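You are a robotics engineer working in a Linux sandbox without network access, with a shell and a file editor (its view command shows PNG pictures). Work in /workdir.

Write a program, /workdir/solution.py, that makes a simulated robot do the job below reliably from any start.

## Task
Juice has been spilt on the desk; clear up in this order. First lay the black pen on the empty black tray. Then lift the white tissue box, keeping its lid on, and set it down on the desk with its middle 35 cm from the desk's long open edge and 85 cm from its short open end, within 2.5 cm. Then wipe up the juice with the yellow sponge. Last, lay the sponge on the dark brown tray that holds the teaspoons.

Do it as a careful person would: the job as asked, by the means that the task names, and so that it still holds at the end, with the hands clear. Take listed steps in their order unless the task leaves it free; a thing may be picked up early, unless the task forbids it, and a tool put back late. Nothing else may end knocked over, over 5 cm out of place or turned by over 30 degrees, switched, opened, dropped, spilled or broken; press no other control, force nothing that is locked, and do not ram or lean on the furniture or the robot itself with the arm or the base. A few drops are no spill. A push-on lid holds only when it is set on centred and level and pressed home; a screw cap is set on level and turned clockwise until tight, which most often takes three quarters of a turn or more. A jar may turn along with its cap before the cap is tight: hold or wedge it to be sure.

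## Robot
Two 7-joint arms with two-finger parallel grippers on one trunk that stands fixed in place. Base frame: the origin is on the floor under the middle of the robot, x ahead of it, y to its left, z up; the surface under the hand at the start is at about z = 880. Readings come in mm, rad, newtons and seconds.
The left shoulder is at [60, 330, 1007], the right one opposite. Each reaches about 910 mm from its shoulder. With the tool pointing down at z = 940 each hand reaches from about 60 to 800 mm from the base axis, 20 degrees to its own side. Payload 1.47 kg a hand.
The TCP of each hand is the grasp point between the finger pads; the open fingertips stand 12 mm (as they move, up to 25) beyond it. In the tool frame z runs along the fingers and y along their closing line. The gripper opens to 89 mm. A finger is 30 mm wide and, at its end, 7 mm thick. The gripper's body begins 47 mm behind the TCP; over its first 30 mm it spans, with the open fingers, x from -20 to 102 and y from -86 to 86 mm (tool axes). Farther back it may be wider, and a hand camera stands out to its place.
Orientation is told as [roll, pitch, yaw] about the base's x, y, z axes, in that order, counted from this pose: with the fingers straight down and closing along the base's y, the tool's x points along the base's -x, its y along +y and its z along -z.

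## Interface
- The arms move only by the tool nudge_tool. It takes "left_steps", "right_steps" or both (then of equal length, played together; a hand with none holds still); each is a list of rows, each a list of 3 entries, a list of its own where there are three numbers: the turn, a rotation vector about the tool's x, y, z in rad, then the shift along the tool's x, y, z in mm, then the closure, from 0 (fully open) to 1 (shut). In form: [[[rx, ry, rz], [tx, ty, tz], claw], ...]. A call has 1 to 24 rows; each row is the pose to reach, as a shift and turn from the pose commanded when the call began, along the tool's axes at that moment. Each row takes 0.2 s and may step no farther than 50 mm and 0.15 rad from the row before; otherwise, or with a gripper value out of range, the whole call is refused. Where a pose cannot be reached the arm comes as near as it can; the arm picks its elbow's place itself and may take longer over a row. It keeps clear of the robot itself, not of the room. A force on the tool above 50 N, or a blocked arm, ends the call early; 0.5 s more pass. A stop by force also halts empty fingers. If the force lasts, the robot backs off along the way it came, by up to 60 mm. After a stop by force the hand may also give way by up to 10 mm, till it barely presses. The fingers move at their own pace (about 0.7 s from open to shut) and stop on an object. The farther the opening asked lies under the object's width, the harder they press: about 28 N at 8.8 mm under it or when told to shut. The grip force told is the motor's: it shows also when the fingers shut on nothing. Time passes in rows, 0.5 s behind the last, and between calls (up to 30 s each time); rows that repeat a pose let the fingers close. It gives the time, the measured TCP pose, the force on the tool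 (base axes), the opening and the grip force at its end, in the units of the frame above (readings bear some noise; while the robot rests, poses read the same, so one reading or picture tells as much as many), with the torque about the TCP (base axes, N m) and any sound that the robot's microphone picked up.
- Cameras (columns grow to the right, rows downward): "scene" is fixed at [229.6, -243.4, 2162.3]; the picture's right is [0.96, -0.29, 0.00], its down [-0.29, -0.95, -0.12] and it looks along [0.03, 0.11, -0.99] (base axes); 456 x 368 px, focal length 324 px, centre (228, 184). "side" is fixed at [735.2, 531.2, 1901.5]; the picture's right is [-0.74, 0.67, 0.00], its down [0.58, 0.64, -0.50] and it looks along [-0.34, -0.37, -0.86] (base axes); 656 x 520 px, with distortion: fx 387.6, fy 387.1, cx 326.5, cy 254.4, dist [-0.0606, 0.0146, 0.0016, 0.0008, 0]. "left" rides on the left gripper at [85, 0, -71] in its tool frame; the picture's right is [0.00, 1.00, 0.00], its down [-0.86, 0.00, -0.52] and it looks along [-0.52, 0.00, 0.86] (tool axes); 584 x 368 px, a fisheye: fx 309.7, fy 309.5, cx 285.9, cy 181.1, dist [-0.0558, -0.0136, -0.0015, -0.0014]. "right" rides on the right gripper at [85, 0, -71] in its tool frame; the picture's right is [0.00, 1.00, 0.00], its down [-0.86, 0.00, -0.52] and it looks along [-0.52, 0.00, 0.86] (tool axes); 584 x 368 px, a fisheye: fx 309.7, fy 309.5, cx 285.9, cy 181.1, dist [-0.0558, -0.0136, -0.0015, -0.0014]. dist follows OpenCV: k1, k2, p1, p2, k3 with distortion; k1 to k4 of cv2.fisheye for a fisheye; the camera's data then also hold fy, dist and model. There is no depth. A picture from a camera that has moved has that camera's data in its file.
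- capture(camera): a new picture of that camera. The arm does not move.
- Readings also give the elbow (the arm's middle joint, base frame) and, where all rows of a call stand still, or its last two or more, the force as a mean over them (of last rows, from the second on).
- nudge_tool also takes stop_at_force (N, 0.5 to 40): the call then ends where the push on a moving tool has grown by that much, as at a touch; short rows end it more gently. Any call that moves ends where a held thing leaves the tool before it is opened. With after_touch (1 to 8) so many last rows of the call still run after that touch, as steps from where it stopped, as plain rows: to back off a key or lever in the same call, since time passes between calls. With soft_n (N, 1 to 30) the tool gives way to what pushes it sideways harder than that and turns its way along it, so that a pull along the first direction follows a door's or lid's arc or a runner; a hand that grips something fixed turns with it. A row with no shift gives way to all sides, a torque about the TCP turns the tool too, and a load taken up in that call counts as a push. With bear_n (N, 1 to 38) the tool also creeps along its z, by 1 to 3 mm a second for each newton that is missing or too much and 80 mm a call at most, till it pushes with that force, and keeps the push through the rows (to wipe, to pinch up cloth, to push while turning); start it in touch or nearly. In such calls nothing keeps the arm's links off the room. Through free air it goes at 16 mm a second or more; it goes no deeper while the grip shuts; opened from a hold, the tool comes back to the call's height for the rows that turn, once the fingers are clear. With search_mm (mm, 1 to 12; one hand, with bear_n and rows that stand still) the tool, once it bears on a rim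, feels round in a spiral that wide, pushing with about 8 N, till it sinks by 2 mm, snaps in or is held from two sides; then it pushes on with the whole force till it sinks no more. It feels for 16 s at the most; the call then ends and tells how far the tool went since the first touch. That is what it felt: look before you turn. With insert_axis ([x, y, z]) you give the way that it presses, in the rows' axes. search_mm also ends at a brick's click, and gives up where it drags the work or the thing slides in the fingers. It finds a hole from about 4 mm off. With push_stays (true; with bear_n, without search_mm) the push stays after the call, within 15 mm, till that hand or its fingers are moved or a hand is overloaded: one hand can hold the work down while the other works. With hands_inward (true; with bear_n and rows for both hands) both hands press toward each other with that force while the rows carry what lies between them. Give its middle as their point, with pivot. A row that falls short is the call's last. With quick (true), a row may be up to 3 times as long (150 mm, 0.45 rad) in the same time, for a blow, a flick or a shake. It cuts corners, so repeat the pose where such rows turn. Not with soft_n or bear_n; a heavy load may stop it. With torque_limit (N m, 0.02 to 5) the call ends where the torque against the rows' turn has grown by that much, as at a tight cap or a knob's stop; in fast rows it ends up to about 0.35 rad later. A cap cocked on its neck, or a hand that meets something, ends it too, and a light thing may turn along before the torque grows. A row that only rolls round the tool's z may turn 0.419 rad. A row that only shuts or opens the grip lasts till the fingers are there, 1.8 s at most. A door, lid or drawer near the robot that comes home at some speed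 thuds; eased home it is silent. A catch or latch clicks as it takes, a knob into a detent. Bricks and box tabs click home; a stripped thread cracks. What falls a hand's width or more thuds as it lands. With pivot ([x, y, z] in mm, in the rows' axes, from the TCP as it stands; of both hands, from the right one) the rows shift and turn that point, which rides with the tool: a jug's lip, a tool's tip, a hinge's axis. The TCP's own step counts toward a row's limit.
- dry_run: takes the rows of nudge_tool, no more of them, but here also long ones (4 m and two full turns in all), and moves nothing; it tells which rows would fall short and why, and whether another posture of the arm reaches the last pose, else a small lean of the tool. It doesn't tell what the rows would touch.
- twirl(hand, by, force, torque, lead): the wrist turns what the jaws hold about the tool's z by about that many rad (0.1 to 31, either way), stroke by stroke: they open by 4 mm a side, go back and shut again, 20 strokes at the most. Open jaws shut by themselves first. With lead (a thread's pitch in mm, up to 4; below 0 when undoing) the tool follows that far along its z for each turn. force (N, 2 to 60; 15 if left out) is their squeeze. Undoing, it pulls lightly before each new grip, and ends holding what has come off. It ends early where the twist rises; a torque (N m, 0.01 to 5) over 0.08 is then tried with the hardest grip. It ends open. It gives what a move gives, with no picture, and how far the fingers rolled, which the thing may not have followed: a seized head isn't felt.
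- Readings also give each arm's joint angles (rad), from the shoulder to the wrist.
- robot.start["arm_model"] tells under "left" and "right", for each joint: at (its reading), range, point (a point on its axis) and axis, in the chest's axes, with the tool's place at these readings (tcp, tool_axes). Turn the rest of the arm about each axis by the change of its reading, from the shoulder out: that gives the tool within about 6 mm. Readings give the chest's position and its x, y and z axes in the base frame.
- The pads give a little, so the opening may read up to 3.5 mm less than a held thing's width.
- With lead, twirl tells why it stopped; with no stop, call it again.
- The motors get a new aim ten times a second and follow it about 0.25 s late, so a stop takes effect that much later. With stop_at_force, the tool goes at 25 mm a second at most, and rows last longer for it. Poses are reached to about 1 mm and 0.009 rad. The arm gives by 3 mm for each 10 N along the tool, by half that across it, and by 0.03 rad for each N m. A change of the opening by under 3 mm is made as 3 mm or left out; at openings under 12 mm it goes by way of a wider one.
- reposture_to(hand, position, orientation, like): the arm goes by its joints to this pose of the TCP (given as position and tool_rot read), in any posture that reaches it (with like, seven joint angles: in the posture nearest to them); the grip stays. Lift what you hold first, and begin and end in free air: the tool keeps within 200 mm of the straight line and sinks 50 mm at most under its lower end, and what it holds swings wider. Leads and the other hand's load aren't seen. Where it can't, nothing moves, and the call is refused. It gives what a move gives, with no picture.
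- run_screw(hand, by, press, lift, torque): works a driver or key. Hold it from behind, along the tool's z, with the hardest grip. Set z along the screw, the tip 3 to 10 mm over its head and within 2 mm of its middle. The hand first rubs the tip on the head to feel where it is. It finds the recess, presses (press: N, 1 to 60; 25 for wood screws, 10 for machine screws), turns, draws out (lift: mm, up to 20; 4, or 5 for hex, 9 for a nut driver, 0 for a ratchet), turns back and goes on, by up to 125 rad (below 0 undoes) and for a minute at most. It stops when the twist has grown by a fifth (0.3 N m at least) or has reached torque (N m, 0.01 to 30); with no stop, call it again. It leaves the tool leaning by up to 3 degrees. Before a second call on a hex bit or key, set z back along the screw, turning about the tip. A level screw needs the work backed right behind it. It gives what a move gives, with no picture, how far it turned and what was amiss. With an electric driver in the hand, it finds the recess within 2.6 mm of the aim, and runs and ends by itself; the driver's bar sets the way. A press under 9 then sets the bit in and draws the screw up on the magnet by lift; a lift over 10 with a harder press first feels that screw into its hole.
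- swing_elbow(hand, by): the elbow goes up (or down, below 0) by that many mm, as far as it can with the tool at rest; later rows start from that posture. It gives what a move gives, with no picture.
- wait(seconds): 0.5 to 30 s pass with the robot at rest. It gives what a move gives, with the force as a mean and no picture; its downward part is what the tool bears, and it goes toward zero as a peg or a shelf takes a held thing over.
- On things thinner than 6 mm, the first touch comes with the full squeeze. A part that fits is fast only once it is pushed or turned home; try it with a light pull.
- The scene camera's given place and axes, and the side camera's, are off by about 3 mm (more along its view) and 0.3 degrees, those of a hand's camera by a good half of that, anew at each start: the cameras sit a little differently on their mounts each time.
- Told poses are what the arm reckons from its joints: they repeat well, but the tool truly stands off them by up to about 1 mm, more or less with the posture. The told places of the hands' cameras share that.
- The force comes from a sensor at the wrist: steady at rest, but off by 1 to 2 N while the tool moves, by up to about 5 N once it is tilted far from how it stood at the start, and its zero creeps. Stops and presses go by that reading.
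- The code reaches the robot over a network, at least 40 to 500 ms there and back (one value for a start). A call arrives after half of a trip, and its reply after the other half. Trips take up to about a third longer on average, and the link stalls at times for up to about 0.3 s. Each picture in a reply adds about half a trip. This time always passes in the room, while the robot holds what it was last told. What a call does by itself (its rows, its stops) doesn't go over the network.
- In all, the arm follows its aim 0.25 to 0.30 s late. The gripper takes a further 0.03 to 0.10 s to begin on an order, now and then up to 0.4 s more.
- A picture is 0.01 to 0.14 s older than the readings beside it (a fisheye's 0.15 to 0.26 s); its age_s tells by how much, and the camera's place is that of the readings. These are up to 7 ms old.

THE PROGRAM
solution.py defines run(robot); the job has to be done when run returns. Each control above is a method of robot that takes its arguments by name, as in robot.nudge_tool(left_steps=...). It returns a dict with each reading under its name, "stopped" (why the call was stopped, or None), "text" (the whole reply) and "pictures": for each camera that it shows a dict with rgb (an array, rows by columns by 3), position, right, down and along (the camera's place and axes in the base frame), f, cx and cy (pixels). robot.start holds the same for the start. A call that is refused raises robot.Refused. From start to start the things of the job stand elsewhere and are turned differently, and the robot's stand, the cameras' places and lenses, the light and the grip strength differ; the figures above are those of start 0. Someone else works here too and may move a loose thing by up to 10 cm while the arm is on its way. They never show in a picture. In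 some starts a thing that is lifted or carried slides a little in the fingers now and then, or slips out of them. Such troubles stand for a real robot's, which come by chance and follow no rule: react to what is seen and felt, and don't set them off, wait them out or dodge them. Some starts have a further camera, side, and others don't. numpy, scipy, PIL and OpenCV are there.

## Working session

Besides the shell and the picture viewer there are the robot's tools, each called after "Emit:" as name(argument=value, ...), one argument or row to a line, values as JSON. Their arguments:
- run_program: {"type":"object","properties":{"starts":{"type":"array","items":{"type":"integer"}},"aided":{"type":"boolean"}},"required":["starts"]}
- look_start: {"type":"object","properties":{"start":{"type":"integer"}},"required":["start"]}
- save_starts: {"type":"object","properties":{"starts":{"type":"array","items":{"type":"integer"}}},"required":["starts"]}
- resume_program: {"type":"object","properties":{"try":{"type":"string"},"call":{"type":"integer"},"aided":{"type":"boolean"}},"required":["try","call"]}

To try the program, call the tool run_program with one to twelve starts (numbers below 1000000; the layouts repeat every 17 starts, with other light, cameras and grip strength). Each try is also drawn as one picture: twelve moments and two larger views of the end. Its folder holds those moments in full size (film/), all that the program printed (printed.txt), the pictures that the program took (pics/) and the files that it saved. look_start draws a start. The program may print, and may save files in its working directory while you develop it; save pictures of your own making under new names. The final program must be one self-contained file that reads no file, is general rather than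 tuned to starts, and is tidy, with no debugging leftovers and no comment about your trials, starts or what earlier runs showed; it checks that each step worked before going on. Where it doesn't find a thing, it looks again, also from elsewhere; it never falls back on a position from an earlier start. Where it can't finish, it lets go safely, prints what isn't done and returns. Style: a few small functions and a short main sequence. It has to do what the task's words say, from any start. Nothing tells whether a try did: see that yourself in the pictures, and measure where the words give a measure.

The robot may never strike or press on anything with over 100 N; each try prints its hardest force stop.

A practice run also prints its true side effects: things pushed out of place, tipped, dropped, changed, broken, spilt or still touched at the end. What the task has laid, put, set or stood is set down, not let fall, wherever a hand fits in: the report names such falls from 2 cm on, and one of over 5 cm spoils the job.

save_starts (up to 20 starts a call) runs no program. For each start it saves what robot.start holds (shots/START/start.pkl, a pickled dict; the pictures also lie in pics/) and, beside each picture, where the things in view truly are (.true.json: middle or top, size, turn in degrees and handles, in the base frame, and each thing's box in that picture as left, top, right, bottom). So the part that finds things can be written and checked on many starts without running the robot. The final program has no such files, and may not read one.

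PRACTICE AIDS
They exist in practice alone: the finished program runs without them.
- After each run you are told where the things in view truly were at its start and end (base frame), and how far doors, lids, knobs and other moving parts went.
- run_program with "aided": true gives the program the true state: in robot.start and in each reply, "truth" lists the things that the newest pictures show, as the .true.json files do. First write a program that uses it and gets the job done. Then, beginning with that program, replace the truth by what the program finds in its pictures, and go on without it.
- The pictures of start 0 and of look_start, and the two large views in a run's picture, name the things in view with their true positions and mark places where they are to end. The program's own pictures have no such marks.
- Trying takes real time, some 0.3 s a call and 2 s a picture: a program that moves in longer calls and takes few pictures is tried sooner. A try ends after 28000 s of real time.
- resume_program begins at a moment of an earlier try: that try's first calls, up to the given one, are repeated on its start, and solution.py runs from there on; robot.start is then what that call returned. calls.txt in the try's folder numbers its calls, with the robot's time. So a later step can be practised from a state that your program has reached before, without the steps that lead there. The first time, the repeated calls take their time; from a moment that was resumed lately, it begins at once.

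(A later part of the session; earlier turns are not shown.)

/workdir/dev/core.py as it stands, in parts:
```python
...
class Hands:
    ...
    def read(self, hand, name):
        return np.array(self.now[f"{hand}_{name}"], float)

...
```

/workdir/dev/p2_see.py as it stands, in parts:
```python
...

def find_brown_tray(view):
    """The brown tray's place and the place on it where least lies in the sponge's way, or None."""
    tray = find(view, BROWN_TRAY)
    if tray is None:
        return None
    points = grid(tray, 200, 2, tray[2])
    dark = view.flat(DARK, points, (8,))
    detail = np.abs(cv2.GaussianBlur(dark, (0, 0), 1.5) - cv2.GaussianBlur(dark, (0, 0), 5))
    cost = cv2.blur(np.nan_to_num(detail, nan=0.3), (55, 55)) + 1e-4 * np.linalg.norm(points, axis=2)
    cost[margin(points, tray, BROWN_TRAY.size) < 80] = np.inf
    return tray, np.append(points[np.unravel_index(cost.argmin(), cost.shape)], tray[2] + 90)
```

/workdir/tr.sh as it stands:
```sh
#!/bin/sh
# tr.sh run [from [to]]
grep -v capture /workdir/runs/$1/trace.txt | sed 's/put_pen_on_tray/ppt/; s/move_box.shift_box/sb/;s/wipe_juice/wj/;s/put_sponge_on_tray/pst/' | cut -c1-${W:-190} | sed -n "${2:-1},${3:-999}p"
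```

Emit:
run_program(
  starts=[19,20,21,22,23,24,25,26,27,29,32,34],
  aided=true,
)

```text
start 19: the program ran to its end; ended at 209 s after 95 calls; force stops 0; side effects: none; picture: runs/012_start19/film.png
truly, at the start (base frame, mm): pen middle [284.0, -106.0, 885.0], turned -87.0 degrees; black tray top [352.0, -527.0, 884.0], turned 45.0 degrees; tissue box middle [360.0, 50.0, 907.0], turned 180.0 degrees; desk top top [541.0, -28.0, 880.0], turned 180.0 degrees; sponge middle [350.0, 350.0, 895.0]; brown tray top [665.0, 290.0, 884.0], turned 180.0 degrees; tissue box lid middle [360.0, 50.0, 935.0], turned 180.0 degrees; tissue middle [360.0, 50.0, 930.0], its own corners [[455.0, 96.0, 930.0], [265.0, 96.0, 930.0], [265.0, 4.0, 930.0], [455.0, 4.0, 930.0]], 100% lying open; teaspoon middle [653.0, 290.0, 891.0], turned -90.0 degrees; tea tray middle [665.0, 290.0, 889.0], turned 180.0 degrees; teaspoon middle [685.0, 290.0, 891.0], turned -90.0 degrees; serving tray middle [352.0, -527.0, 889.0], turned 45.0 degrees; lid middle [750.0, -370.0, 1090.0], turned 180.0 degrees
truly, at the end (base frame, mm): pen middle [354.0, -538.0, 888.0], turned -89.0 degrees; black tray top [352.0, -527.0, 884.0], turned 45.0 degrees; tissue box middle [536.0, -84.0, 907.0], turned 178.0 degrees; desk top top [541.0, -28.0, 880.0], turned 180.0 degrees; sponge middle [573.0, 235.0, 899.0]; brown tray top [665.0, 290.0, 884.0], turned 180.0 degrees; kettle lid middle [631.0, 614.0, 1095.0], turned to -0.0 degrees (shut 0.0, open 82.0); tissue box lid middle [536.0, -84.0, 935.0], turned 178.0 degrees; lid middle [750.0, -370.0, 1090.0], turned 180.0 degrees; tissue middle [535.0, -85.0, 930.0], its own corners [[632.0, -41.0, 930.0], [442.0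, -36.0, 930.0], [439.0, -128.0, 930.0], [629.0, -133.0, 930.0]], 100% lying open; serving tray middle [352.0, -527.0, 889.0], turned 45.0 degrees; kettle switch middle [534.0, 562.0, 918.0], turned to 0.0 degrees (shut 0.0, open 14.0)
truly, parts that move: kettle lid turns from 0 (shut) to 82 (open) degrees: -0 at the start, -0 to -0 on the way, -0 at the end; kettle switch turns from 0 (shut) to 14 (open) degrees: 0 at the start, 0 to 0 on the way, 0 at the end; socket switch turns from -7 (shut) to 7 (open) degrees: -7 at the start, -7 to -7 on the way, -7 at the end; spray bottle trigger turns from 0 (shut) to 20 (open) degrees: -0 at the start, -0 to -0 on the way, -0 at the end

start 20: the program ran to its end; ended at 173 s after 83 calls; force stops 0; side effects: none; picture: runs/012_start20/film.png
truly, at the start (base frame, mm): pen middle [249.0, -174.0, 885.0], turned 74.0 degrees; black tray top [421.0, -539.0, 884.0], turned 7.0 degrees; tissue box middle [360.0, 0.0, 907.0], turned 180.0 degrees; desk top top [541.0, -78.0, 880.0], turned 180.0 degrees; sponge middle [350.0, 300.0, 895.0]; brown tray top [665.0, 240.0, 884.0], turned 180.0 degrees; tissue box lid middle [360.0, 0.0, 935.0], turned 180.0 degrees; tissue middle [360.0, 0.0, 930.0], its own corners [[455.0, 46.0, 930.0], [265.0, 46.0, 930.0], [265.0, -46.0, 930.0], [455.0, -46.0, 930.0]], 100% lying open; teaspoon middle [653.0, 240.0, 891.0], turned -90.0 degrees
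truly, at the end (base frame, mm): pen middle [420.0, -539.0, 888.0], turned 74.0 degrees; black tray top [421.0, -539.0, 884.0], turned 7.0 degrees; tissue box middle [532.0, -136.0, 907.0], turned 179.0 degrees; desk top top [541.0, -78.0, 880.0], turned 180.0 degrees; sponge middle [572.0, 183.0, 899.0]; brown tray top [665.0, 240.0, 884.0], turned 180.0 degrees; kettle lid middle [631.0, 564.0, 1095.0], turned to -0.0 degrees (shut 0.0, open 82.0); tissue box lid middle [532.0, -136.0, 935.0], turned 179.0 degrees; tissue middle [531.0, -136.0, 930.0], its own corners [[627.0, -92.0, 930.0], [437.0, -89.0, 930.0], [435.0, -181.0, 930.0], [625.0, -184.0, 930.0]], 100% lying open; kettle switch middle [534.0, 512.0, 918.0], turned to 0.0 degrees (shut 0.0, open 14.0); lid middle [750.0, -420.0, 1090.0], turned 180.0 degrees; kettle middle [630.0, 536.0, 994.0], turned -90.0 degrees; serving tray middle [421.0, -539.0, 889.0], turned 7.0 degrees
truly, parts that move: kettle lid turns from 0 (shut) to 82 (open) degrees: -0 at the start, -0 to -0 on the way, -0 at the end; kettle switch turns from 0 (shut) to 14 (open) degrees: 0 at the start, 0 to 0 on the way, 0 at the end; socket switch turns from -7 (shut) to 7 (open) degrees: -7 at the start, -7 to -7 on the way, -7 at the end; spray bottle trigger turns from 0 (shut) to 20 (open) degrees: -0 at the start, -0 to -0 on the way, -0 at the end

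start 21: the program ran to its end; ended at 206 s after 100 calls; force stops 0; side effects: none; picture: runs/012_start21/film.png
truly, at the start (base frame, mm): pen middle [295.0, -227.0, 885.0], turned 165.0 degrees; black tray top [313.0, -567.0, 884.0], turned -174.0 degrees; tissue box middle [360.0, 0.0, 907.0], turned 180.0 degrees; desk top top [541.0, -78.0, 880.0], turned 180.0 degrees; sponge middle [350.0, 300.0, 895.0]; brown tray top [665.0, 240.0, 884.0], turned 180.0 degrees; tissue box lid middle [360.0, 0.0, 935.0], turned 180.0 degrees; tissue middle [360.0, 0.0, 930.0], its own corners [[455.0, 46.0, 930.0], [265.0, 46.0, 930.0], [265.0, -46.0, 930.0], [455.0, -46.0, 930.0]], 100% lying open; teaspoon middle [653.0, 240.0, 891.0], turned -90.0 degrees; tea tray middle [665.0, 240.0, 889.0], turned 180.0 degrees; teaspoon middle [685.0, 240.0, 891.0], turned -90.0 degrees; coaster middle [710.0, 15.0, 883.0], turned -165.0 degrees; sugar dish middle [765.0, 175.0, 906.0], turned 180.0 degrees
truly, at the end (base frame, mm): pen middle [301.0, -555.0, 890.0], turned 166.0 degrees; black tray top [314.0, -568.0, 884.0], turned -174.0 degrees; tissue box middle [528.0, -138.0, 907.0], turned 179.0 degrees; desk top top [541.0, -78.0, 880.0], turned 180.0 degrees; sponge middle [569.0, 184.0, 899.0]; brown tray top [665.0, 240.0, 884.0], turned 180.0 degrees; kettle lid middle [631.0, 564.0, 1095.0], turned to -0.0 degrees (shut 0.0, open 82.0); tissue box lid middle [528.0, -138.0, 935.0], turned 179.0 degrees; tissue middle [528.0, -138.0, 930.0], its own corners [[624.0, -94.0, 930.0], [434.0, -91.0, 930.0], [432.0, -182.0, 930.0], [622.0, -186.0, 930.0]], 100% lying open; kettle switch middle [534.0, 512.0, 918.0], turned to 0.0 degrees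 (shut 0.0, open 14.0); lid middle [750.0, -420.0, 1090.0], turned 180.0 degrees; kettle middle [630.0, 536.0, 994.0], turned -90.0 degrees
truly, parts that move: kettle lid turns from 0 (shut) to 82 (open) degrees: -0 at the start, -0 to -0 on the way, -0 at the end; kettle switch turns from 0 (shut) to 14 (open) degrees: 0 at the start, 0 to 0 on the way, 0 at the end; socket switch turns from -7 (shut) to 7 (open) degrees: -7 at the start, -7 to -7 on the way, -7 at the end; middle drawer slides from 0 (shut) to 370 (open) mm: 0 at the start, 0 to 0 on the way, 0 at the end; spray bottle trigger turns from 0 (shut) to 20 (open) degrees: -0 at the start, -0 to -0 on the way, -0 at the end

start 22: the program ran to its end; ended at 157 s after 82 calls; force stops 0; side effects: none; picture: runs/012_start22/film.png
truly, at the start (base frame, mm): pen middle [269.0, -148.0, 885.0], turned 128.0 degrees; black tray top [443.0, -520.0, 884.0], turned -105.0 degrees; tissue box middle [360.0, 0.0, 907.0], turned 180.0 degrees; desk top top [541.0, -78.0, 880.0], turned 180.0 degrees; sponge middle [350.0, 300.0, 895.0]; brown tray top [665.0, 240.0, 884.0], turned 180.0 degrees; tissue box lid middle [360.0, 0.0, 935.0], turned 180.0 degrees; tissue middle [360.0, 0.0, 930.0], its own corners [[455.0, 46.0, 930.0], [265.0, 46.0, 930.0], [265.0, -46.0, 930.0], [455.0, -46.0, 930.0]], 100% lying open; teaspoon middle [653.0, 240.0, 891.0], turned -90.0 degrees; serving tray middle [443.0, -520.0, 889.0], turned -105.0 degrees
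truly, at the end (base frame, mm): pen middle [409.0, -441.0, 890.0], turned 128.0 degrees; black tray top [443.0, -520.0, 884.0], turned -105.0 degrees; tissue box middle [535.0, -129.0, 907.0], turned 177.0 degrees; desk top top [541.0, -78.0, 880.0], turned 180.0 degrees; sponge middle [572.0, 190.0, 899.0]; brown tray top [665.0, 240.0, 884.0], turned 180.0 degrees; kettle lid middle [631.0, 564.0, 1095.0], turned to -0.0 degrees (shut 0.0, open 82.0); tissue box lid middle [535.0, -129.0, 935.0], turned 177.0 degrees; tissue middle [534.0, -130.0, 930.0], its own corners [[631.0, -87.0, 930.0], [441.0, -80.0, 930.0], [438.0, -172.0, 930.0], [627.0, -179.0, 930.0]], 100% lying open; kettle switch middle [534.0, 512.0, 918.0], turned to 0.0 degrees (shut 0.0, open 14.0); lid middle [750.0, -420.0, 1090.0], turned 180.0 degrees; serving tray middle [443.0, -520.0, 889.0], turned -105.0 degrees; kettle middle [630.0, 536.0, 994.0], turned -90.0 degrees
truly, parts that move: kettle lid turns from 0 (shut) to 82 (open) degrees: -0 at the start, -0 to -0 on the way, -0 at the end; kettle switch turns from 0 (shut) to 14 (open) degrees: 0 at the start, 0 to 0 on the way, 0 at the end; socket switch turns from -7 (shut) to 7 (open) degrees: -7 at the start, -7 to -7 on the way, -7 at the end; dryer mains switch turns from -7 (shut) to 7 (open) degrees: -7 at the start, -7 to -7 on the way, -7 at the end; spray bottle trigger turns from 0 (shut) to 20 (open) degrees: -0 at the start, -0 to -0 on the way, -0 at the end

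start 23: the program ran to its end; ended at 161 s after 87 calls; force stops 0; side effects: none; picture: runs/012_start23/film.png
truly, at the start (base frame, mm): pen middle [290.0, -226.0, 885.0], turned 48.0 degrees; black tray top [482.0, -641.0, 884.0], turned -168.0 degrees; tissue box middle [410.0, -50.0, 907.0], turned 180.0 degrees; desk top top [591.0, -128.0, 880.0], turned 180.0 degrees; sponge middle [400.0, 250.0, 895.0]; brown tray top [715.0, 190.0, 884.0], turned 180.0 degrees; tissue box lid middle [410.0, -50.0, 935.0], turned 180.0 degrees; tissue middle [410.0, -50.0, 930.0], its own corners [[505.0, -4.0, 930.0], [315.0, -4.0, 930.0], [315.0, -96.0, 930.0], [505.0, -96.0, 930.0]], 100% lying open; teaspoon middle [703.0, 190.0, 891.0], turned -90.0 degrees
truly, at the end (base frame, mm): pen middle [478.0, -650.0, 888.0], turned 56.0 degrees; black tray top [482.0, -641.0, 884.0], turned -168.0 degrees; tissue box middle [579.0, -185.0, 907.0], turned -180.0 degrees; desk top top [591.0, -128.0, 880.0], turned 180.0 degrees; sponge middle [621.0, 137.0, 899.0]; brown tray top [715.0, 190.0, 884.0], turned 180.0 degrees; kettle lid middle [681.0, 514.0, 1095.0], turned to -0.0 degrees (shut 0.0, open 82.0); tissue box lid middle [579.0, -185.0, 935.0], turned -180.0 degrees; tissue middle [579.0, -186.0, 930.0], its own corners [[674.0, -139.0, 930.0], [484.0, -141.0, 930.0], [485.0, -233.0, 930.0], [675.0, -231.0, 930.0]], 100% lying open; kettle switch middle [584.0, 462.0, 918.0], turned to 0.0 degrees (shut 0.0, open 14.0); kettle middle [680.0, 486.0, 994.0], turned -90.0 degrees
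truly, parts that move: kettle lid turns from 0 (shut) to 82 (open) degrees: -0 at the start, -0 to -0 on the way, -0 at the end; kettle switch turns from 0 (shut) to 14 (open) degrees: 0 at the start, 0 to 0 on the way, 0 at the end; socket switch turns from -7 (shut) to 7 (open) degrees: -7 at the start, -7 to -7 on the way, -7 at the end; spray bottle trigger turns from 0 (shut) to 20 (open) degrees: -0 at the start, -0 to -0 on the way, -0 at the end

start 24: the program ran to its end; ended at 162 s after 87 calls; force stops 0; side effects: none; picture: runs/012_start24/film.png
truly, at the start (base frame, mm): pen middle [297.0, -54.0, 885.0], turned -25.0 degrees; black tray top [399.0, -459.0, 884.0], turned 84.0 degrees; tissue box middle [360.0, 100.0, 907.0], turned 180.0 degrees; desk top top [541.0, 22.0, 880.0], turned 180.0 degrees; sponge middle [350.0, 400.0, 895.0]; brown tray top [665.0, 340.0, 884.0], turned 180.0 degrees; tissue box lid middle [360.0, 100.0, 935.0], turned 180.0 degrees; tissue middle [360.0, 100.0, 930.0], its own corners [[455.0, 146.0, 930.0], [265.0, 146.0, 930.0], [265.0, 54.0, 930.0], [455.0, 54.0, 930.0]], 100% lying open
truly, at the end (base frame, mm): pen middle [396.0, -462.0, 888.0], turned -26.0 degrees; black tray top [399.0, -459.0, 884.0], turned 84.0 degrees; tissue box middle [535.0, -34.0, 907.0], turned 179.0 degrees; desk top top [541.0, 22.0, 880.0], turned 180.0 degrees; sponge middle [571.0, 275.0, 899.0]; brown tray top [665.0, 340.0, 884.0], turned 180.0 degrees; serving tray middle [399.0, -459.0, 889.0], turned 84.0 degrees; lid middle [750.0, -320.0, 1090.0], turned 180.0 degrees; tissue box lid middle [535.0, -34.0, 935.0], turned 179.0 degrees; kettle lid middle [631.0, 664.0, 1095.0], turned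 to -0.0 degrees (shut 0.0, open 82.0); tissue middle [535.0, -35.0, 930.0], its own corners [[630.0, 9.0, 930.0], [440.0, 13.0, 930.0], [439.0, -79.0, 930.0], [629.0, -83.0, 930.0]], 100% lying open
truly, parts that move: kettle lid turns from 0 (shut) to 82 (open) degrees: -0 at the start, -0 to -0 on the way, -0 at the end; kettle switch turns from 0 (shut) to 14 (open) degrees: 0 at the start, 0 to 0 on the way, 0 at the end; socket switch turns from -7 (shut) to 7 (open) degrees: -7 at the start, -7 to -7 on the way, -7 at the end; spray bottle trigger turns from 0 (shut) to 20 (open) degrees: -0 at the start, -0 to -0 on the way, -0 at the end

start 25: the program ran to its end; ended at 152 s after 82 calls; force stops 0; side effects: none; picture: runs/012_start25/film.png
truly, at the start (base frame, mm): pen middle [253.0, -133.0, 885.0], turned 142.0 degrees; black tray top [299.0, -368.0, 884.0], turned 92.0 degrees; tissue box middle [360.0, 0.0, 907.0], turned 180.0 degrees; desk top top [541.0, -78.0, 880.0], turned 180.0 degrees; sponge middle [350.0, 300.0, 895.0]; brown tray top [665.0, 240.0, 884.0], turned 180.0 degrees; tissue box lid middle [360.0, 0.0, 935.0], turned 180.0 degrees; tissue middle [360.0, 0.0, 930.0], its own corners [[455.0, 46.0, 930.0], [265.0, 46.0, 930.0], [265.0, -46.0, 930.0], [455.0, -46.0, 930.0]], 100% lying open; serving tray middle [299.0, -368.0, 889.0], turned 92.0 degrees; teaspoon middle [653.0, 240.0, 891.0], turned -90.0 degrees
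truly, at the end (base frame, mm): pen middle [295.0, -363.0, 889.0], turned 140.0 degrees; black tray top [299.0, -368.0, 884.0], turned 92.0 degrees; tissue box middle [535.0, -137.0, 907.0], turned 179.0 degrees; desk top top [541.0, -78.0, 880.0], turned 180.0 degrees; sponge middle [571.0, 191.0, 899.0]; brown tray top [665.0, 240.0, 884.0], turned 180.0 degrees; serving tray middle [299.0, -368.0, 889.0], turned 92.0 degrees; kettle lid middle [631.0, 564.0, 1095.0], turned to -0.0 degrees (shut 0.0, open 82.0); tissue box lid middle [535.0, -137.0, 935.0], turned 179.0 degrees; tissue middle [535.0, -137.0, 930.0], its own corners [[630.0, -92.0, 930.0], [440.0, -90.0, 930.0], [440.0, -182.0, 930.0], [630.0, -184.0, 930.0]], 100% lying open; kettle switch middle [534.0, 512.0, 918.0], turned to 0.0 degrees (shut 0.0, open 14.0); lid middle [750.0, -420.0, 1090.0], turned 180.0 degrees; kettle middle [630.0, 536.0, 994.0], turned -90.0 degrees
truly, parts that move: kettle lid turns from 0 (shut) to 82 (open) degrees: -0 at the start, -0 to -0 on the way, -0 at the end; kettle switch turns from 0 (shut) to 14 (open) degrees: 0 at the start, 0 to 0 on the way, 0 at the end; channel down key slides from 0 (shut) to 1 (open) mm: -0 at the start, -0 to -0 on the way, -0 at the end; volume down key slides from 0 (shut) to 1 (open) mm: -0 at the start, -0 to -0 on the way, -0 at the end; channel up key slides from 0 (shut) to 1 (open) mm: -0 at the start, -0 to -0 on the way, -0 at the end; volume up key slides from 0 (shut) to 1 (open) mm: -0 at the start, -0 to -0 on the way, -0 at the end; spray bottle trigger turns from 0 (shut) to 20 (open) degrees: -0 at the start, -0 to -0 on the way, -0 at the end

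start 26: the program ran to its end; ended at 211 s after 100 calls; force stops 0; side effects: none; picture: runs/012_start26/film.png
truly, at the start (base frame, mm): pen middle [353.0, -195.0, 885.0], turned 20.0 degrees; black tray top [400.0, -468.0, 884.0], turned 25.0 degrees; tissue box middle [410.0, 0.0, 907.0], turned 180.0 degrees; desk top top [591.0, -78.0, 880.0], turned 180.0 degrees; sponge middle [400.0, 300.0, 895.0]; brown tray top [715.0, 240.0, 884.0], turned 180.0 degrees; tissue box lid middle [410.0, 0.0, 935.0], turned 180.0 degrees; tissue middle [410.0, 0.0, 930.0], its own corners [[505.0, 46.0, 930.0], [315.0, 46.0, 930.0], [315.0, -46.0, 930.0], [505.0, -46.0, 930.0]], 100% lying open; teaspoon middle [703.0, 240.0, 891.0], turned -90.0 degrees; tea tray middle [715.0, 240.0, 889.0], turned 180.0 degrees; teaspoon middle [735.0, 240.0, 891.0], turned -90.0 degrees; kettle switch middle [584.0, 512.0, 918.0], turned to 0.0 degrees (shut 0.0, open 14.0); serving tray middle [400.0, -468.0, 889.0], turned 25.0 degrees; tea stick middle [801.0, 305.0, 950.0], turned 180.0 degrees; kettle lid middle [681.0, 564.0, 1095.0], turned to -0.0 degrees (shut 0.0, open 82.0)
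truly, at the end (base frame, mm): pen middle [399.0, -465.0, 890.0], turned 11.0 degrees; black tray top [400.0, -468.0, 884.0], turned 25.0 degrees; tissue box middle [582.0, -135.0, 907.0], turned -180.0 degrees; desk top top [591.0, -78.0, 880.0], turned 180.0 degrees; sponge middle [624.0, 199.0, 899.0]; brown tray top [715.0, 240.0, 884.0], turned 180.0 degrees; serving tray middle [400.0, -468.0, 889.0], turned 25.0 degrees; tissue box lid middle [582.0, -135.0, 935.0], turned -180.0 degrees; kettle lid middle [681.0, 564.0, 1095.0], turned to -0.0 degrees (shut 0.0, open 82.0); tissue middle [582.0, -136.0, 930.0], its own corners [[677.0, -90.0, 930.0], [487.0, -90.0, 930.0], [487.0, -182.0, 930.0], [677.0, -182.0, 930.0]], 100% lying open; kettle switch middle [584.0, 512.0, 918.0], turned to 0.0 degrees (shut 0.0, open 14.0)
truly, parts that move: kettle switch turns from 0 (shut) to 14 (open) degrees: 0 at the start, 0 to 0 on the way, 0 at the end; kettle lid turns from 0 (shut) to 82 (open) degrees: -0 at the start, -0 to -0 on the way, -0 at the end; spray bottle trigger turns from 0 (shut) to 20 (open) degrees: -0 at the start, -0 to -0 on the way, -0 at the end

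start 27: the program ran to its end; ended at 180 s after 86 calls; force stops 0; side effects: none; picture: runs/012_start27/film.png
truly, at the start (base frame, mm): pen middle [349.0, -252.0, 885.0], turned 1.0 degrees; black tray top [420.0, -510.0, 884.0], turned 61.0 degrees; tissue box middle [410.0, -50.0, 907.0], turned 180.0 degrees; desk top top [591.0, -128.0, 880.0], turned 180.0 degrees; sponge middle [400.0, 250.0, 895.0]; brown tray top [715.0, 190.0, 884.0], turned 180.0 degrees; tissue box lid middle [410.0, -50.0, 935.0], turned 180.0 degrees; tissue middle [410.0, -50.0, 930.0], its own corners [[505.0, -4.0, 930.0], [315.0, -4.0, 930.0], [315.0, -96.0, 930.0], [505.0, -96.0, 930.0]], 100% lying open; teaspoon middle [703.0, 190.0, 891.0], turned -90.0 degrees; tea tray middle [715.0, 190.0, 889.0], turned 180.0 degrees; teaspoon middle [735.0, 190.0, 891.0], turned -90.0 degrees
truly, at the end (base frame, mm): pen middle [421.0, -517.0, 888.0], turned 6.0 degrees; black tray top [420.0, -510.0, 884.0], turned 61.0 degrees; tissue box middle [578.0, -188.0, 907.0], turned 180.0 degrees; desk top top [591.0, -128.0, 880.0], turned 180.0 degrees; sponge middle [623.0, 140.0, 899.0]; brown tray top [715.0, 190.0, 884.0], turned 180.0 degrees; kettle lid middle [681.0, 514.0, 1095.0], turned to -0.0 degrees (shut 0.0, open 82.0); tissue box lid middle [578.0, -188.0, 935.0], turned 180.0 degrees; tissue middle [577.0, -188.0, 930.0], its own corners [[672.0, -143.0, 930.0], [482.0, -142.0, 930.0], [482.0, -234.0, 930.0], [672.0, -235.0, 930.0]], 100% lying open; kettle switch middle [584.0, 462.0, 918.0], turned to 0.0 degrees (shut 0.0, open 14.0); serving tray middle [420.0, -510.0, 889.0], turned 61.0 degrees; kettle middle [680.0, 486.0,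 994.0], turned -90.0 degrees
truly, parts that move: kettle lid turns from 0 (shut) to 82 (open) degrees: -0 at the start, -0 to -0 on the way, -0 at the end; kettle switch turns from 0 (shut) to 14 (open) degrees: 0 at the start, 0 to 0 on the way, 0 at the end; volume down key slides from 0 (shut) to 1 (open) mm: -0 at the start, -0 to -0 on the way, -0 at the end; channel down key slides from 0 (shut) to 1 (open) mm: -0 at the start, -0 to -0 on the way, -0 at the end; ok key slides from 0 (shut) to 1 (open) mm: -0 at the start, -0 to -0 on the way, -0 at the end; spray bottle trigger turns from 0 (shut) to 20 (open) degrees: -0 at the start, -0 to -0 on the way, -0 at the end

start 29: the program ran to its end; ended at 155 s after 82 calls; force stops 0; side effects: none; picture: runs/012_start29/film.png
truly, at the start (base frame, mm): pen middle [317.0, -234.0, 885.0], turned 68.0 degrees; black tray top [489.0, -466.0, 884.0], turned 175.0 degrees; tissue box middle [410.0, -50.0, 907.0], turned 180.0 degrees; desk top top [591.0, -128.0, 880.0], turned 180.0 degrees; sponge middle [400.0, 250.0, 895.0]; brown tray top [715.0, 190.0, 884.0], turned 180.0 degrees; tissue box lid middle [410.0, -50.0, 935.0], turned 180.0 degrees; tissue middle [410.0, -50.0, 930.0], its own corners [[505.0, -4.0, 930.0], [315.0, -4.0, 930.0], [315.0, -96.0, 930.0], [505.0, -96.0, 930.0]], 100% lying open; teaspoon middle [703.0, 190.0, 891.0], turned -90.0 degrees; serving tray middle [489.0, -466.0, 889.0], turned 175.0 degrees; tea tray middle [715.0, 190.0, 889.0], turned 180.0 degrees
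truly, at the end (base frame, mm): pen middle [494.0, -468.0, 889.0], turned 69.0 degrees; black tray top [489.0, -466.0, 884.0], turned 175.0 degrees; tissue box middle [587.0, -186.0, 907.0], turned 179.0 degrees; desk top top [591.0, -128.0, 880.0], turned 180.0 degrees; sponge middle [626.0, 138.0, 899.0]; brown tray top [715.0, 190.0, 884.0], turned 180.0 degrees; kettle lid middle [681.0, 514.0, 1095.0], turned to -0.0 degrees (shut 0.0, open 82.0); tissue box lid middle [587.0, -186.0, 935.0], turned 179.0 degrees; tissue middle [586.0, -186.0, 930.0], its own corners [[682.0, -141.0, 930.0], [492.0, -140.0, 930.0], [491.0, -232.0, 930.0], [681.0, -233.0, 930.0]], 100% lying open; kettle switch middle [584.0, 462.0, 918.0], turned to 0.0 degrees (shut 0.0, open 14.0); serving tray middle [489.0, -466.0, 889.0], turned 175.0 degrees; kettle middle [680.0, 486.0, 994.0], turned -90.0 degrees
truly, parts that move: kettle lid turns from 0 (shut) to 82 (open) degrees: -0 at the start, -0 to -0 on the way, -0 at the end; kettle switch turns from 0 (shut) to 14 (open) degrees: 0 at the start, 0 to 0 on the way, 0 at the end; spray bottle trigger turns from 0 (shut) to 20 (open) degrees: -0 at the start, -0 to -0 on the way, -0 at the end

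start 32: the program ran to its end; ended at 166 s after 84 calls; force stops 0; side effects: none; picture: runs/012_start32/film.png
truly, at the start (base frame, mm): pen middle [299.0, -225.0, 885.0], turned -150.0 degrees; black tray top [399.0, -484.0, 884.0], turned -88.0 degrees; tissue box middle [410.0, 0.0, 907.0], turned 180.0 degrees; desk top top [591.0, -78.0, 880.0], turned 180.0 degrees; sponge middle [400.0, 300.0, 895.0]; brown tray top [715.0, 240.0, 884.0], turned 180.0 degrees; tissue box lid middle [410.0, 0.0, 935.0], turned 180.0 degrees; tissue middle [410.0, 0.0, 930.0], its own corners [[505.0, 46.0, 930.0], [315.0, 46.0, 930.0], [315.0, -46.0, 930.0], [505.0, -46.0, 930.0]], 100% lying open; serving tray middle [399.0, -484.0, 889.0], turned -88.0 degrees
truly, at the end (base frame, mm): pen middle [394.0, -480.0, 888.0], turned -150.0 degrees; black tray top [399.0, -484.0, 884.0], turned -88.0 degrees; tissue box middle [590.0, -132.0, 907.0], turned 179.0 degrees; desk top top [591.0, -78.0, 880.0], turned 180.0 degrees; sponge middle [624.0, 187.0, 899.0]; brown tray top [715.0, 240.0, 884.0], turned 180.0 degrees; serving tray middle [399.0, -484.0, 889.0], turned -88.0 degrees; kettle lid middle [681.0, 564.0, 1095.0], turned to -0.0 degrees (shut 0.0, open 82.0); tissue box lid middle [590.0, -132.0, 935.0], turned 179.0 degrees; tissue middle [589.0, -132.0, 930.0], its own corners [[684.0, -87.0, 930.0], [494.0, -86.0, 930.0], [494.0, -178.0, 930.0], [684.0, -179.0, 930.0]], 100% lying open; kettle switch middle [584.0, 512.0, 918.0], turned to 0.0 degrees (shut 0.0, open 14.0)
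truly, parts that move: kettle lid turns from 0 (shut) to 82 (open) degrees: -0 at the start, -0 to -0 on the way, -0 at the end; kettle switch turns from 0 (shut) to 14 (open) degrees: 0 at the start, 0 to 0 on the way, 0 at the end; socket switch turns from -7 (shut) to 7 (open) degrees: -7 at the start, -7 to -7 on the way, -7 at the end; spray bottle trigger turns from 0 (shut) to 20 (open) degrees: -0 at the start, -0 to -0 on the way, -0 at the end

start 34: the program ran to its end; ended at 210 s after 95 calls; force stops 0; side effects: none; picture: runs/012_start34/film.png
truly, at the start (base frame, mm): pen middle [199.0, -202.0, 885.0], turned 94.0 degrees; black tray top [368.0, -488.0, 884.0], turned 171.0 degrees; tissue box middle [360.0, 0.0, 907.0], turned 180.0 degrees; desk top top [541.0, -78.0, 880.0], turned 180.0 degrees; sponge middle [350.0, 300.0, 895.0]; brown tray top [665.0, 240.0, 884.0], turned 180.0 degrees; tissue box lid middle [360.0, 0.0, 935.0], turned 180.0 degrees; tissue middle [360.0, 0.0, 930.0], its own corners [[455.0, 46.0, 930.0], [265.0, 46.0, 930.0], [265.0, -46.0, 930.0], [455.0, -46.0, 930.0]], 100% lying open; teaspoon middle [653.0, 240.0, 891.0], turned -90.0 degrees; tea tray middle [665.0, 240.0, 889.0], turned 180.0 degrees; teaspoon middle [685.0, 240.0, 891.0], turned -90.0 degrees; serving tray middle [368.0, -488.0, 889.0], turned 171.0 degrees
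truly, at the end (base frame, mm): pen middle [369.0, -485.0, 888.0], turned 90.0 degrees; black tray top [368.0, -488.0, 884.0], turned 171.0 degrees; tissue box middle [536.0, -134.0, 907.0], turned 179.0 degrees; desk top top [541.0, -78.0, 880.0], turned 180.0 degrees; sponge middle [575.0, 187.0, 899.0]; brown tray top [665.0, 240.0, 884.0], turned 180.0 degrees; kettle lid middle [631.0, 564.0, 1095.0], turned to -0.0 degrees (shut 0.0, open 82.0); tissue box lid middle [536.0, -134.0, 935.0], turned 179.0 degrees; tissue middle [535.0, -135.0, 930.0], its own corners [[631.0, -91.0, 930.0], [441.0, -88.0, 930.0], [439.0, -180.0, 930.0], [629.0, -182.0, 930.0]], 100% lying open; kettle switch middle [534.0, 512.0, 918.0], turned to 0.0 degrees (shut 0.0, open 14.0); serving tray middle [368.0, -488.0, 889.0], turned 171.0 degrees; lid middle [750.0, -420.0, 1090.0], turned 180.0 degrees; kettle middle [630.0, 536.0, 994.0], turned -90.0 degrees
truly, parts that move: kettle lid turns from 0 (shut) to 82 (open) degrees: -0 at the start, -0 to -0 on the way, -0 at the end; kettle switch turns from 0 (shut) to 14 (open) degrees: 0 at the start, 0 to 0 on the way, 0 at the end; socket switch turns from -7 (shut) to 7 (open) degrees: -7 at the start, -7 to -7 on the way, -7 at the end; spray bottle trigger turns from 0 (shut) to 20 (open) degrees: -0 at the start, -0 to -0 on the way, -0 at the end
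```

```bash
cd /workdir && cat > summ.py <<'EOF'
# summ.py RUNPREFIX : one line per try from trace.txt
import sys,glob,re,collections
for d in sorted(glob.glob(f'runs/{sys.argv[1]}*'),key=lambda d:(d[:8],int(d.split('start')[1]))):
    L=open(d+'/trace.txt').read().split('\n'); sc=collections.defaultdict(list); none=collections.Counter()
    for l in L:
        m=re.match(r'\s+(find\w*) (None|\[.*\]) score (\S+) ?(black tray|brown tray|tissue box|sponge|near|fallen)?',l)
        if m:
            k=(m[4] or m[1][5:]).replace(' tray','').replace('tissue ','')
            if m[2]=='None': none[k]+=1
            else: sc[k].append(float(m[3]))
    T='\n'.join(L); el=min(map(int,re.findall(r' e(\d{3,4})',T)))
    F=max(sum(float(x)**2 for x in f.split(','))**.5 for f in re.findall(r'F\[([^\]]*)\]',T))
    c=lambda p:len(re.findall(p,T))
    stops=set(re.findall(r'stopped[^\n]*',T)); odd=[s[:90] for s in stops if not s.endswith('touch')]
    print(d[5:].replace('_start','/'),'pick',c('pick_pen/feel_down'),'box',c(r'carry_box L'),'sp',c('pick_sponge/grip'),'wipe',c('wipe_over/feel_down'),'el',el,'F%.0f'%F,' '.join('%s%.2f'%(k[:5],min(v)) for k,v in sc.items() if k not in('edge','brown_tray')),dict(none) or '',odd or '', 'TRACEBACK' if 'Traceback' in T else '')
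EOF
python3 summ.py 012; cat runs/012*/printed.txt; W=200 ./tr.sh 012_start22 9 36
```

```text
012/19 pick 2 box 1 sp 1 wipe 1 el 1238 F23 corne1.34 black0.98 pen1.47 near1.35 box0.84 brown0.77 juice0.22 spong0.93   
012/20 pick 1 box 1 sp 1 wipe 1 el 1238 F23 corne1.31 black0.99 pen1.06 near1.30 box0.88 brown0.80 juice0.23 spong0.94  ['stopped in row 4 (right hand): the held thing left the tool; the commanded pose is now the'] 
012/21 pick 2 box 1 sp 1 wipe 1 el 1197 F23 corne1.32 black0.98 pen1.49 near1.33 box0.87 brown0.80 juice0.22 spong0.93   
012/22 pick 1 box 1 sp 1 wipe 1 el 1252 F24 corne1.37 black0.99 pen1.42 near1.29 falle0.89 box0.85 brown0.82 juice0.23 spong0.94  ['stopped in row 20 (right hand): the held thing left the tool; the commanded pose is now th', 'stopped in row 4 (right hand): the held thing left the tool; the commanded pose is now the'] 
012/23 pick 1 box 1 sp 1 wipe 1 el 1226 F24 corne1.31 black0.94 pen1.47 near0.93 box0.87 brown0.81 juice0.22 spong0.93   
012/24 pick 1 box 1 sp 1 wipe 1 el 1232 F22 corne1.34 black1.00 pen1.28 near1.19 box0.82 brown0.82 juice0.21 spong0.93  ['stopped in row 4 (right hand): the held thing left the tool; the commanded pose is now the'] 
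012/25 pick 1 box 1 sp 1 wipe 1 el 1211 F23 corne1.37 black0.98 pen1.49 near1.35 box0.85 brown0.83 juice0.23 spong0.94   
012/26 pick 2 box 1 sp 1 wipe 1 el 1219 F22 corne1.21 black1.00 pen1.53 near1.20 falle1.30 box0.86 brown0.76 juice0.22 spong0.93  ['stopped in row 6 (right hand): the held thing left the tool; the commanded pose is now the'] 
012/27 pick 1 box 1 sp 1 wipe 1 el 1227 F22 corne1.24 black0.98 pen1.44 near0.95 box0.86 brown0.80 juice0.22 spong0.93  ['stopped in row 4 (right hand): the held thing left the tool; the commanded pose is now the'] 
012/29 pick 1 box 1 sp 1 wipe 1 el 1223 F23 corne1.24 black0.99 pen1.53 near1.15 box0.87 brown0.79 juice0.23 spong0.93  ['stopped in row 5 (right hand): the held thing left the tool; the commanded pose is now the'] 
012/32 pick 1 box 1 sp 1 wipe 1 el 1237 F23 corne1.29 black1.00 pen1.55 near1.49 box0.86 brown0.77 juice0.22 spong0.93  ['stopped in row 4 (right hand): the held thing left the tool; the commanded pose is now the'] 
012/34 pick 2 box 1 sp 1 wipe 1 el 1184 F23 corne1.32 black1.00 pen1.20 near1.37 box0.86 brown0.82 juice0.23 spong0.94  ['stopped in row 4 (right hand): the held thing left the tool; the commanded pose is now the'] 
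6 t10.0 ppt/go_high R [370.0, -300.3, 1245.9] -15,15 F[0.0, -0.2, -0.1] w88.9/0.1 e1298 
       find [443.0, -516.0, 75.0] score 0.99 black tray true [443.0, -520.0, 884.0] -105.0
       find_pen [272.7, -150.1, 126.0] score 1.42  true [269.0, -148.0, 885.0] 128.0
9 t15.3 ppt R [273.3, -149.7, 1040.1] -54,0 F[0.1, 0.0, 0.2] w39.9/0.2 e1263 
       find_pen [273.9, -151.7, 126.0] score 1.38 near true [269.0, -148.0, 885.0] 128.0
11 t16.8 ppt R [274.0, -151.5, 969.3] -54,0 F[0.5, -0.1, 0.3] w39.9/0.0 e1266 
       find_pen [275.1, -153.3, 128.0] score 1.29 near true [269.0, -148.0, 885.0] 128.0
13 t17.9 ppt R [274.9, -153.1, 970.8] -52,0 F[0.1, 0.2, 0.1] w39.9/0.1 e1265 
14 t22.6 ppt/pick_pen/feel_down R [275.0, -152.9, 904.4] -52,-1 F[0.0, -0.2, 0.8] w39.9/0.8 e1275 stopped in row 20 (right hand): touch
15 t23.5 ppt/pick_pen R [275.2, -152.8, 906.4] -52,0 F[0.0, 0.1, 0.1] w39.9/0.1 e1275 
16 t24.3 ppt/pick_pen/grip R [275.2, -152.8, 906.4] -52,0 F[0.2, 0.2, 0.0] w12.2/27.6 e1274 
17 t26.2 ppt/lay_pen R [275.2, -153.2, 949.2] -52,-1 F[-0.1, 0.2, 0.0] w12.2/27.8 e1266 
18 t30.5 ppt/lay_pen R [424.6, -480.4, 948.4] -52,0 F[0.0, -0.2, 0.2] w0.0/21.5 e1285 stopped in row 20 (right hand): the held thing left the tool; the commanded pose is now the measured one
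19 t31.4 ppt/let_go/grip R [424.6, -480.3, 948.2] -52,0 F[0.1, 0.0, 0.3] w35.0/0.0 e1285 
20 t33.1 ppt/let_go R [424.4, -480.3, 1030.4] -52,-1 F[0.2, 0.1, 0.2] w35.0/0.1 e1281 
21 t35.9 ppt/go_high R [370.6, -301.1, 1245.1] -15,15 F[0.2, -0.1, -0.3] w88.9/0.0 e1300 
       find [443.4, -516.3, 76.0] score 0.99 black tray true [443.0, -520.0, 884.0] -105.0
23 t40.4 ppt/seek_pen/go_high R [424.3, -480.7, 1245.8] -90,15 F[0.3, 0.2, 0.0] w88.9/0.1 e1298 
       find_pen [401.8, -409.5, -66.0] score 0.89 fallen true [409.0, -441.0, 890.0] 128.0
25 t44.6 move_box/go_high R [331.8, -109.3, 1244.1] -10,15 F[0.0, -0.2, 0.1] w88.9/0.1 e1303 
       find [360.6, 4.5, 0.0] score 0.94 tissue box true [360.0, 0.0, 907.0] 180.0
27 t49.8 sb L [359.3, 97.2, 1029.3] 90,45 F[-0.2, 0.1, -0.2] w88.9/0.0 e1279 R [360.5, -88.9, 1030.1] -90,45 F[0.2, 0.0, 0.5] w88.9/0.0 e1275 
       find [363.6, -1.0, 0.0] score 0.93 tissue box true [360.0, 0.0, 907.0] 180.0
       find [365.1, 2.0, 0.0] score 0.92 tissue box true [360.0, 0.0, 907.0] 180.0
30 t51.5 sb L [365.0, 94.0, 974.4] 90,45 F[0.0, -0.1, -0.5] w88.9/0.0 e1288 R [364.1, -92.4, 974.6] -90,45 F[1.0, 0.6, -0.3] w88.9/0.1 e1283 
       find [358.9, 4.5, 0.0] score 0.91 tissue box true [360.0, 0.0, 907.0] 180.0
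       find [360.3, -1.0, -3.0] score 0.85 tissue box true [360.0, 0.0, 907.0] 180.0
33 t53.1 sb L [361.6, 94.0, 974.9] 89,45 F[0.0, -0.2, -0.3] w88.9/0.0 e1289 R [357.3, -91.2, 975.4] -91,45 F[0.3, -0.4, 0.2] w88.9/0.1 e1279 
```

```bash
cd /workdir && grep -h 'held thing left' runs/012*/trace.txt | sed 's/put_pen_on_tray/ppt/' | cut -c1-130; W=200 ./tr.sh 012_start26 12 46;  python3 dev/c13.py 012_start22 24 2>/dev/null
```

```text
44 t86.4 move_box/shift_box L [529.5, -54.0, 908.0] 88,45 F[0.1, 0.0, 2.3] w88.9/0.1 e1264 R [527.4, -219.0, 907.3] -91,46 F[-1.3,
18 t30.5 ppt/lay_pen R [424.6, -480.4, 948.4] -52,0 F[0.0, -0.2, 0.2] w0.0/21.5 e1285 stopped in row 20 (right hand): the held thi
43 t76.3 move_box/shift_box L [536.9, -47.9, 907.7] 87,45 F[0.0, -0.1, -0.1] w88.9/0.1 e1259 R [531.5, -211.8, 907.3] -92,45 F[0.1
48 t80.2 move_box/shift_box L [536.2, 46.8, 907.4] 88,45 F[-0.5, 0.0, 1.0] w88.8/0.0 e1275 R [533.2, -114.6, 908.2] -91,45 F[-0.2,
18 t33.5 ppt/lay_pen R [347.6, -198.9, 948.5] -161,0 F[-0.1, -0.1, -0.1] w0.0/22.6 e1288 stopped in row 6 (right hand): the held t
47 t93.7 move_box/shift_box L [576.1, -105.4, 908.5] 89,45 F[0.1, 0.3, -0.2] w89.0/0.0 e1231 R [578.7, -268.8, 907.7] -90,45 F[-1.
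43 t76.4 move_box/shift_box L [585.5, -103.5, 908.4] 89,45 F[0.3, 0.4, -0.1] w88.8/0.0 e1225 R [586.6, -271.5, 909.0] -90,45 F[-2.
45 t83.7 move_box/shift_box L [584.6, -52.3, 909.0] 89,45 F[-0.9, 0.6, -0.3] w88.9/0.1 e1239 R [585.1, -212.8, 907.8] -90,45 F[-0.
56 t118.6 move_box/shift_box L [533.5, -53.1, 908.4] 89,45 F[-0.5, -0.6, 0.0] w88.8/0.0 e1263 R [530.8, -215.5, 906.5] -91,45 F[-0
9 t19.0 ppt R [353.2, -212.6, 1074.6] -134,3 F[-0.2, -0.1, 0.0] w39.9/0.0 e1279 
10 t21.1 ppt R [350.1, -194.3, 1040.6] -159,0 F[0.0, -0.3, 0.1] w39.9/0.1 e1284 
       find_pen [351.4, -198.1, 21.0] score 1.33 near true [353.0, -195.0, 885.0] 20.0
12 t22.9 ppt R [350.9, -198.5, 969.6] -159,0 F[-0.1, 0.0, -0.1] w39.9/0.1 e1287 
       find_pen [347.7, -199.4, 19.0] score 1.34 near true [353.0, -195.0, 885.0] 20.0
14 t24.3 ppt R [348.2, -199.2, 970.8] -161,0 F[0.0, 0.1, 0.0] w39.9/0.1 e1285 
15 t29.1 ppt/pick_pen/feel_down R [347.8, -199.4, 904.8] -161,0 F[0.0, -0.2, 0.7] w39.9/0.2 e1293 stopped in row 20 (right hand): touch
16 t30.1 ppt/pick_pen R [347.6, -199.1, 906.5] -161,0 F[-0.1, 0.0, -0.1] w39.9/0.1 e1292 
17 t31.6 ppt/pick_pen/grip R [347.7, -199.1, 906.6] -161,0 F[-0.1, -0.2, 0.0] w11.9/27.3 e1293 
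18 t33.5 ppt/lay_pen R [347.6, -198.9, 948.5] -161,0 F[-0.1, -0.1, -0.1] w0.0/22.6 e1288 stopped in row 6 (right hand): the held thing left the tool; the commanded pose is now the measured one
19 t35.0 ppt/let_go/grip R [347.6, -199.0, 948.6] -161,0 F[-0.1, 0.0, -0.1] w34.6/0.0 e1288 
20 t36.8 ppt/let_go R [347.2, -198.8, 1029.4] -161,0 F[0.0, 0.1, -0.4] w34.6/0.0 e1283 
21 t42.4 ppt/go_high R [365.7, -280.3, 1201.8] -44,12 F[0.0, -0.1, -0.1] w88.9/0.1 e1289 
22 t44.4 ppt/go_high R [370.0, -299.5, 1245.6] -15,15 F[-0.1, 0.1, 0.0] w88.9/0.1 e1299 
       find [397.7, -467.3, 25.0] score 1.0 black tray true [400.0, -468.0, 884.0] 25.0
24 t49.0 ppt/seek_pen/go_high R [348.0, -200.0, 1245.1] -90,15 F[-0.1, -0.5, 0.0] w88.9/0.1 e1289 
       find_pen [348.1, -200.8, -166.9] score 1.3 fallen true [348.0, -201.0, 885.0] 13.0
26 t53.5 ppt R [347.5, -199.6, 1039.3] -167,0 F[0.1, 0.0, 0.2] w39.5/0.1 e1283 
       find_pen [346.5, -203.2, -168.9] score 1.2 near true [348.0, -201.0, 885.0] 13.0
28 t55.3 ppt R [346.8, -203.4, 970.6] -169,0 F[0.3, -0.1, -0.1] w39.5/0.0 e1284 
       find_pen [346.5, -203.2, -168.9] score 1.22 near true [348.0, -201.0, 885.0] 13.0
30 t56.7 ppt R [346.5, -203.7, 969.5] -169,0 F[0.0, -0.1, -0.1] w39.5/0.1 e1284 
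31 t61.5 ppt/pick_pen/feel_down R [347.0, -202.9, 904.3] -169,0 F[-0.1, -0.2, 0.5] w39.5/0.1 e1293 stopped in row 21 (right hand): touch
32 t62.5 ppt/pick_pen R [347.0, -203.2, 906.7] -169,0 F[0.1, -0.1, 0.0] w39.5/0.0 e1291 
33 t64.0 ppt/pick_pen/grip R [347.0, -203.3, 906.6] -169,0 F[-0.2, -0.2, 0.0] w10.1/27.9 e1291 
34 t66.0 ppt/lay_pen R [346.2, -203.3, 949.1] -169,0 F[0.0, -0.1, -0.2] w10.1/28.3 e1285 
35 t70.2 ppt/lay_pen R [398.3, -467.3, 949.3] -169,0 F[-0.2, 0.0, -0.1] w10.1/27.7 e1296 
36 t73.5 ppt/lay_pen/feel_down R [397.6, -467.1, 910.2] -169,0 F[0.2, 0.0, 0.9] w10.1/28.2 e1299 stopped in row 13 (right hand): touch
37 t74.6 ppt/lay_pen R [397.6, -467.4, 912.3] -169,0 F[0.3, -0.2, 0.2] w10.1/28.0 e1299 
38 t75.6 ppt/let_go/grip R [397.6, -467.4, 912.1] -169,0 F[0.0, -0.1, 0.2] w34.6/0.1 e1300 
39 t78.0 ppt/let_go R [397.5, -466.7, 1030.4] -169,0 F[-0.1, -0.1, 0.0] w34.6/0.1 e1293 
40 t83.5 ppt/go_high R [375.8, -336.9, 1196.1] -50,11 F[-0.3, -0.1, -0.3] w88.9/0.0 e1291 
41 t85.7 ppt/go_high R [370.4, -300.6, 1245.8] -15,15 F[-0.3, -0.1, -0.3] w88.9/0.0 e1302 
       find [399.1, -468.1, 25.0] score 1.0 black tray true [400.0, -468.0, 884.0] 25.0
43 t88.8 move_box/go_high R [329.6, -109.9, 1243.8] -10,15 F[-0.2, -0.2, 0.0] w88.9/0.1 e1303 
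24 [ 401.84023655 -409.53397734  -66.0245678 ] 0.8891486
```

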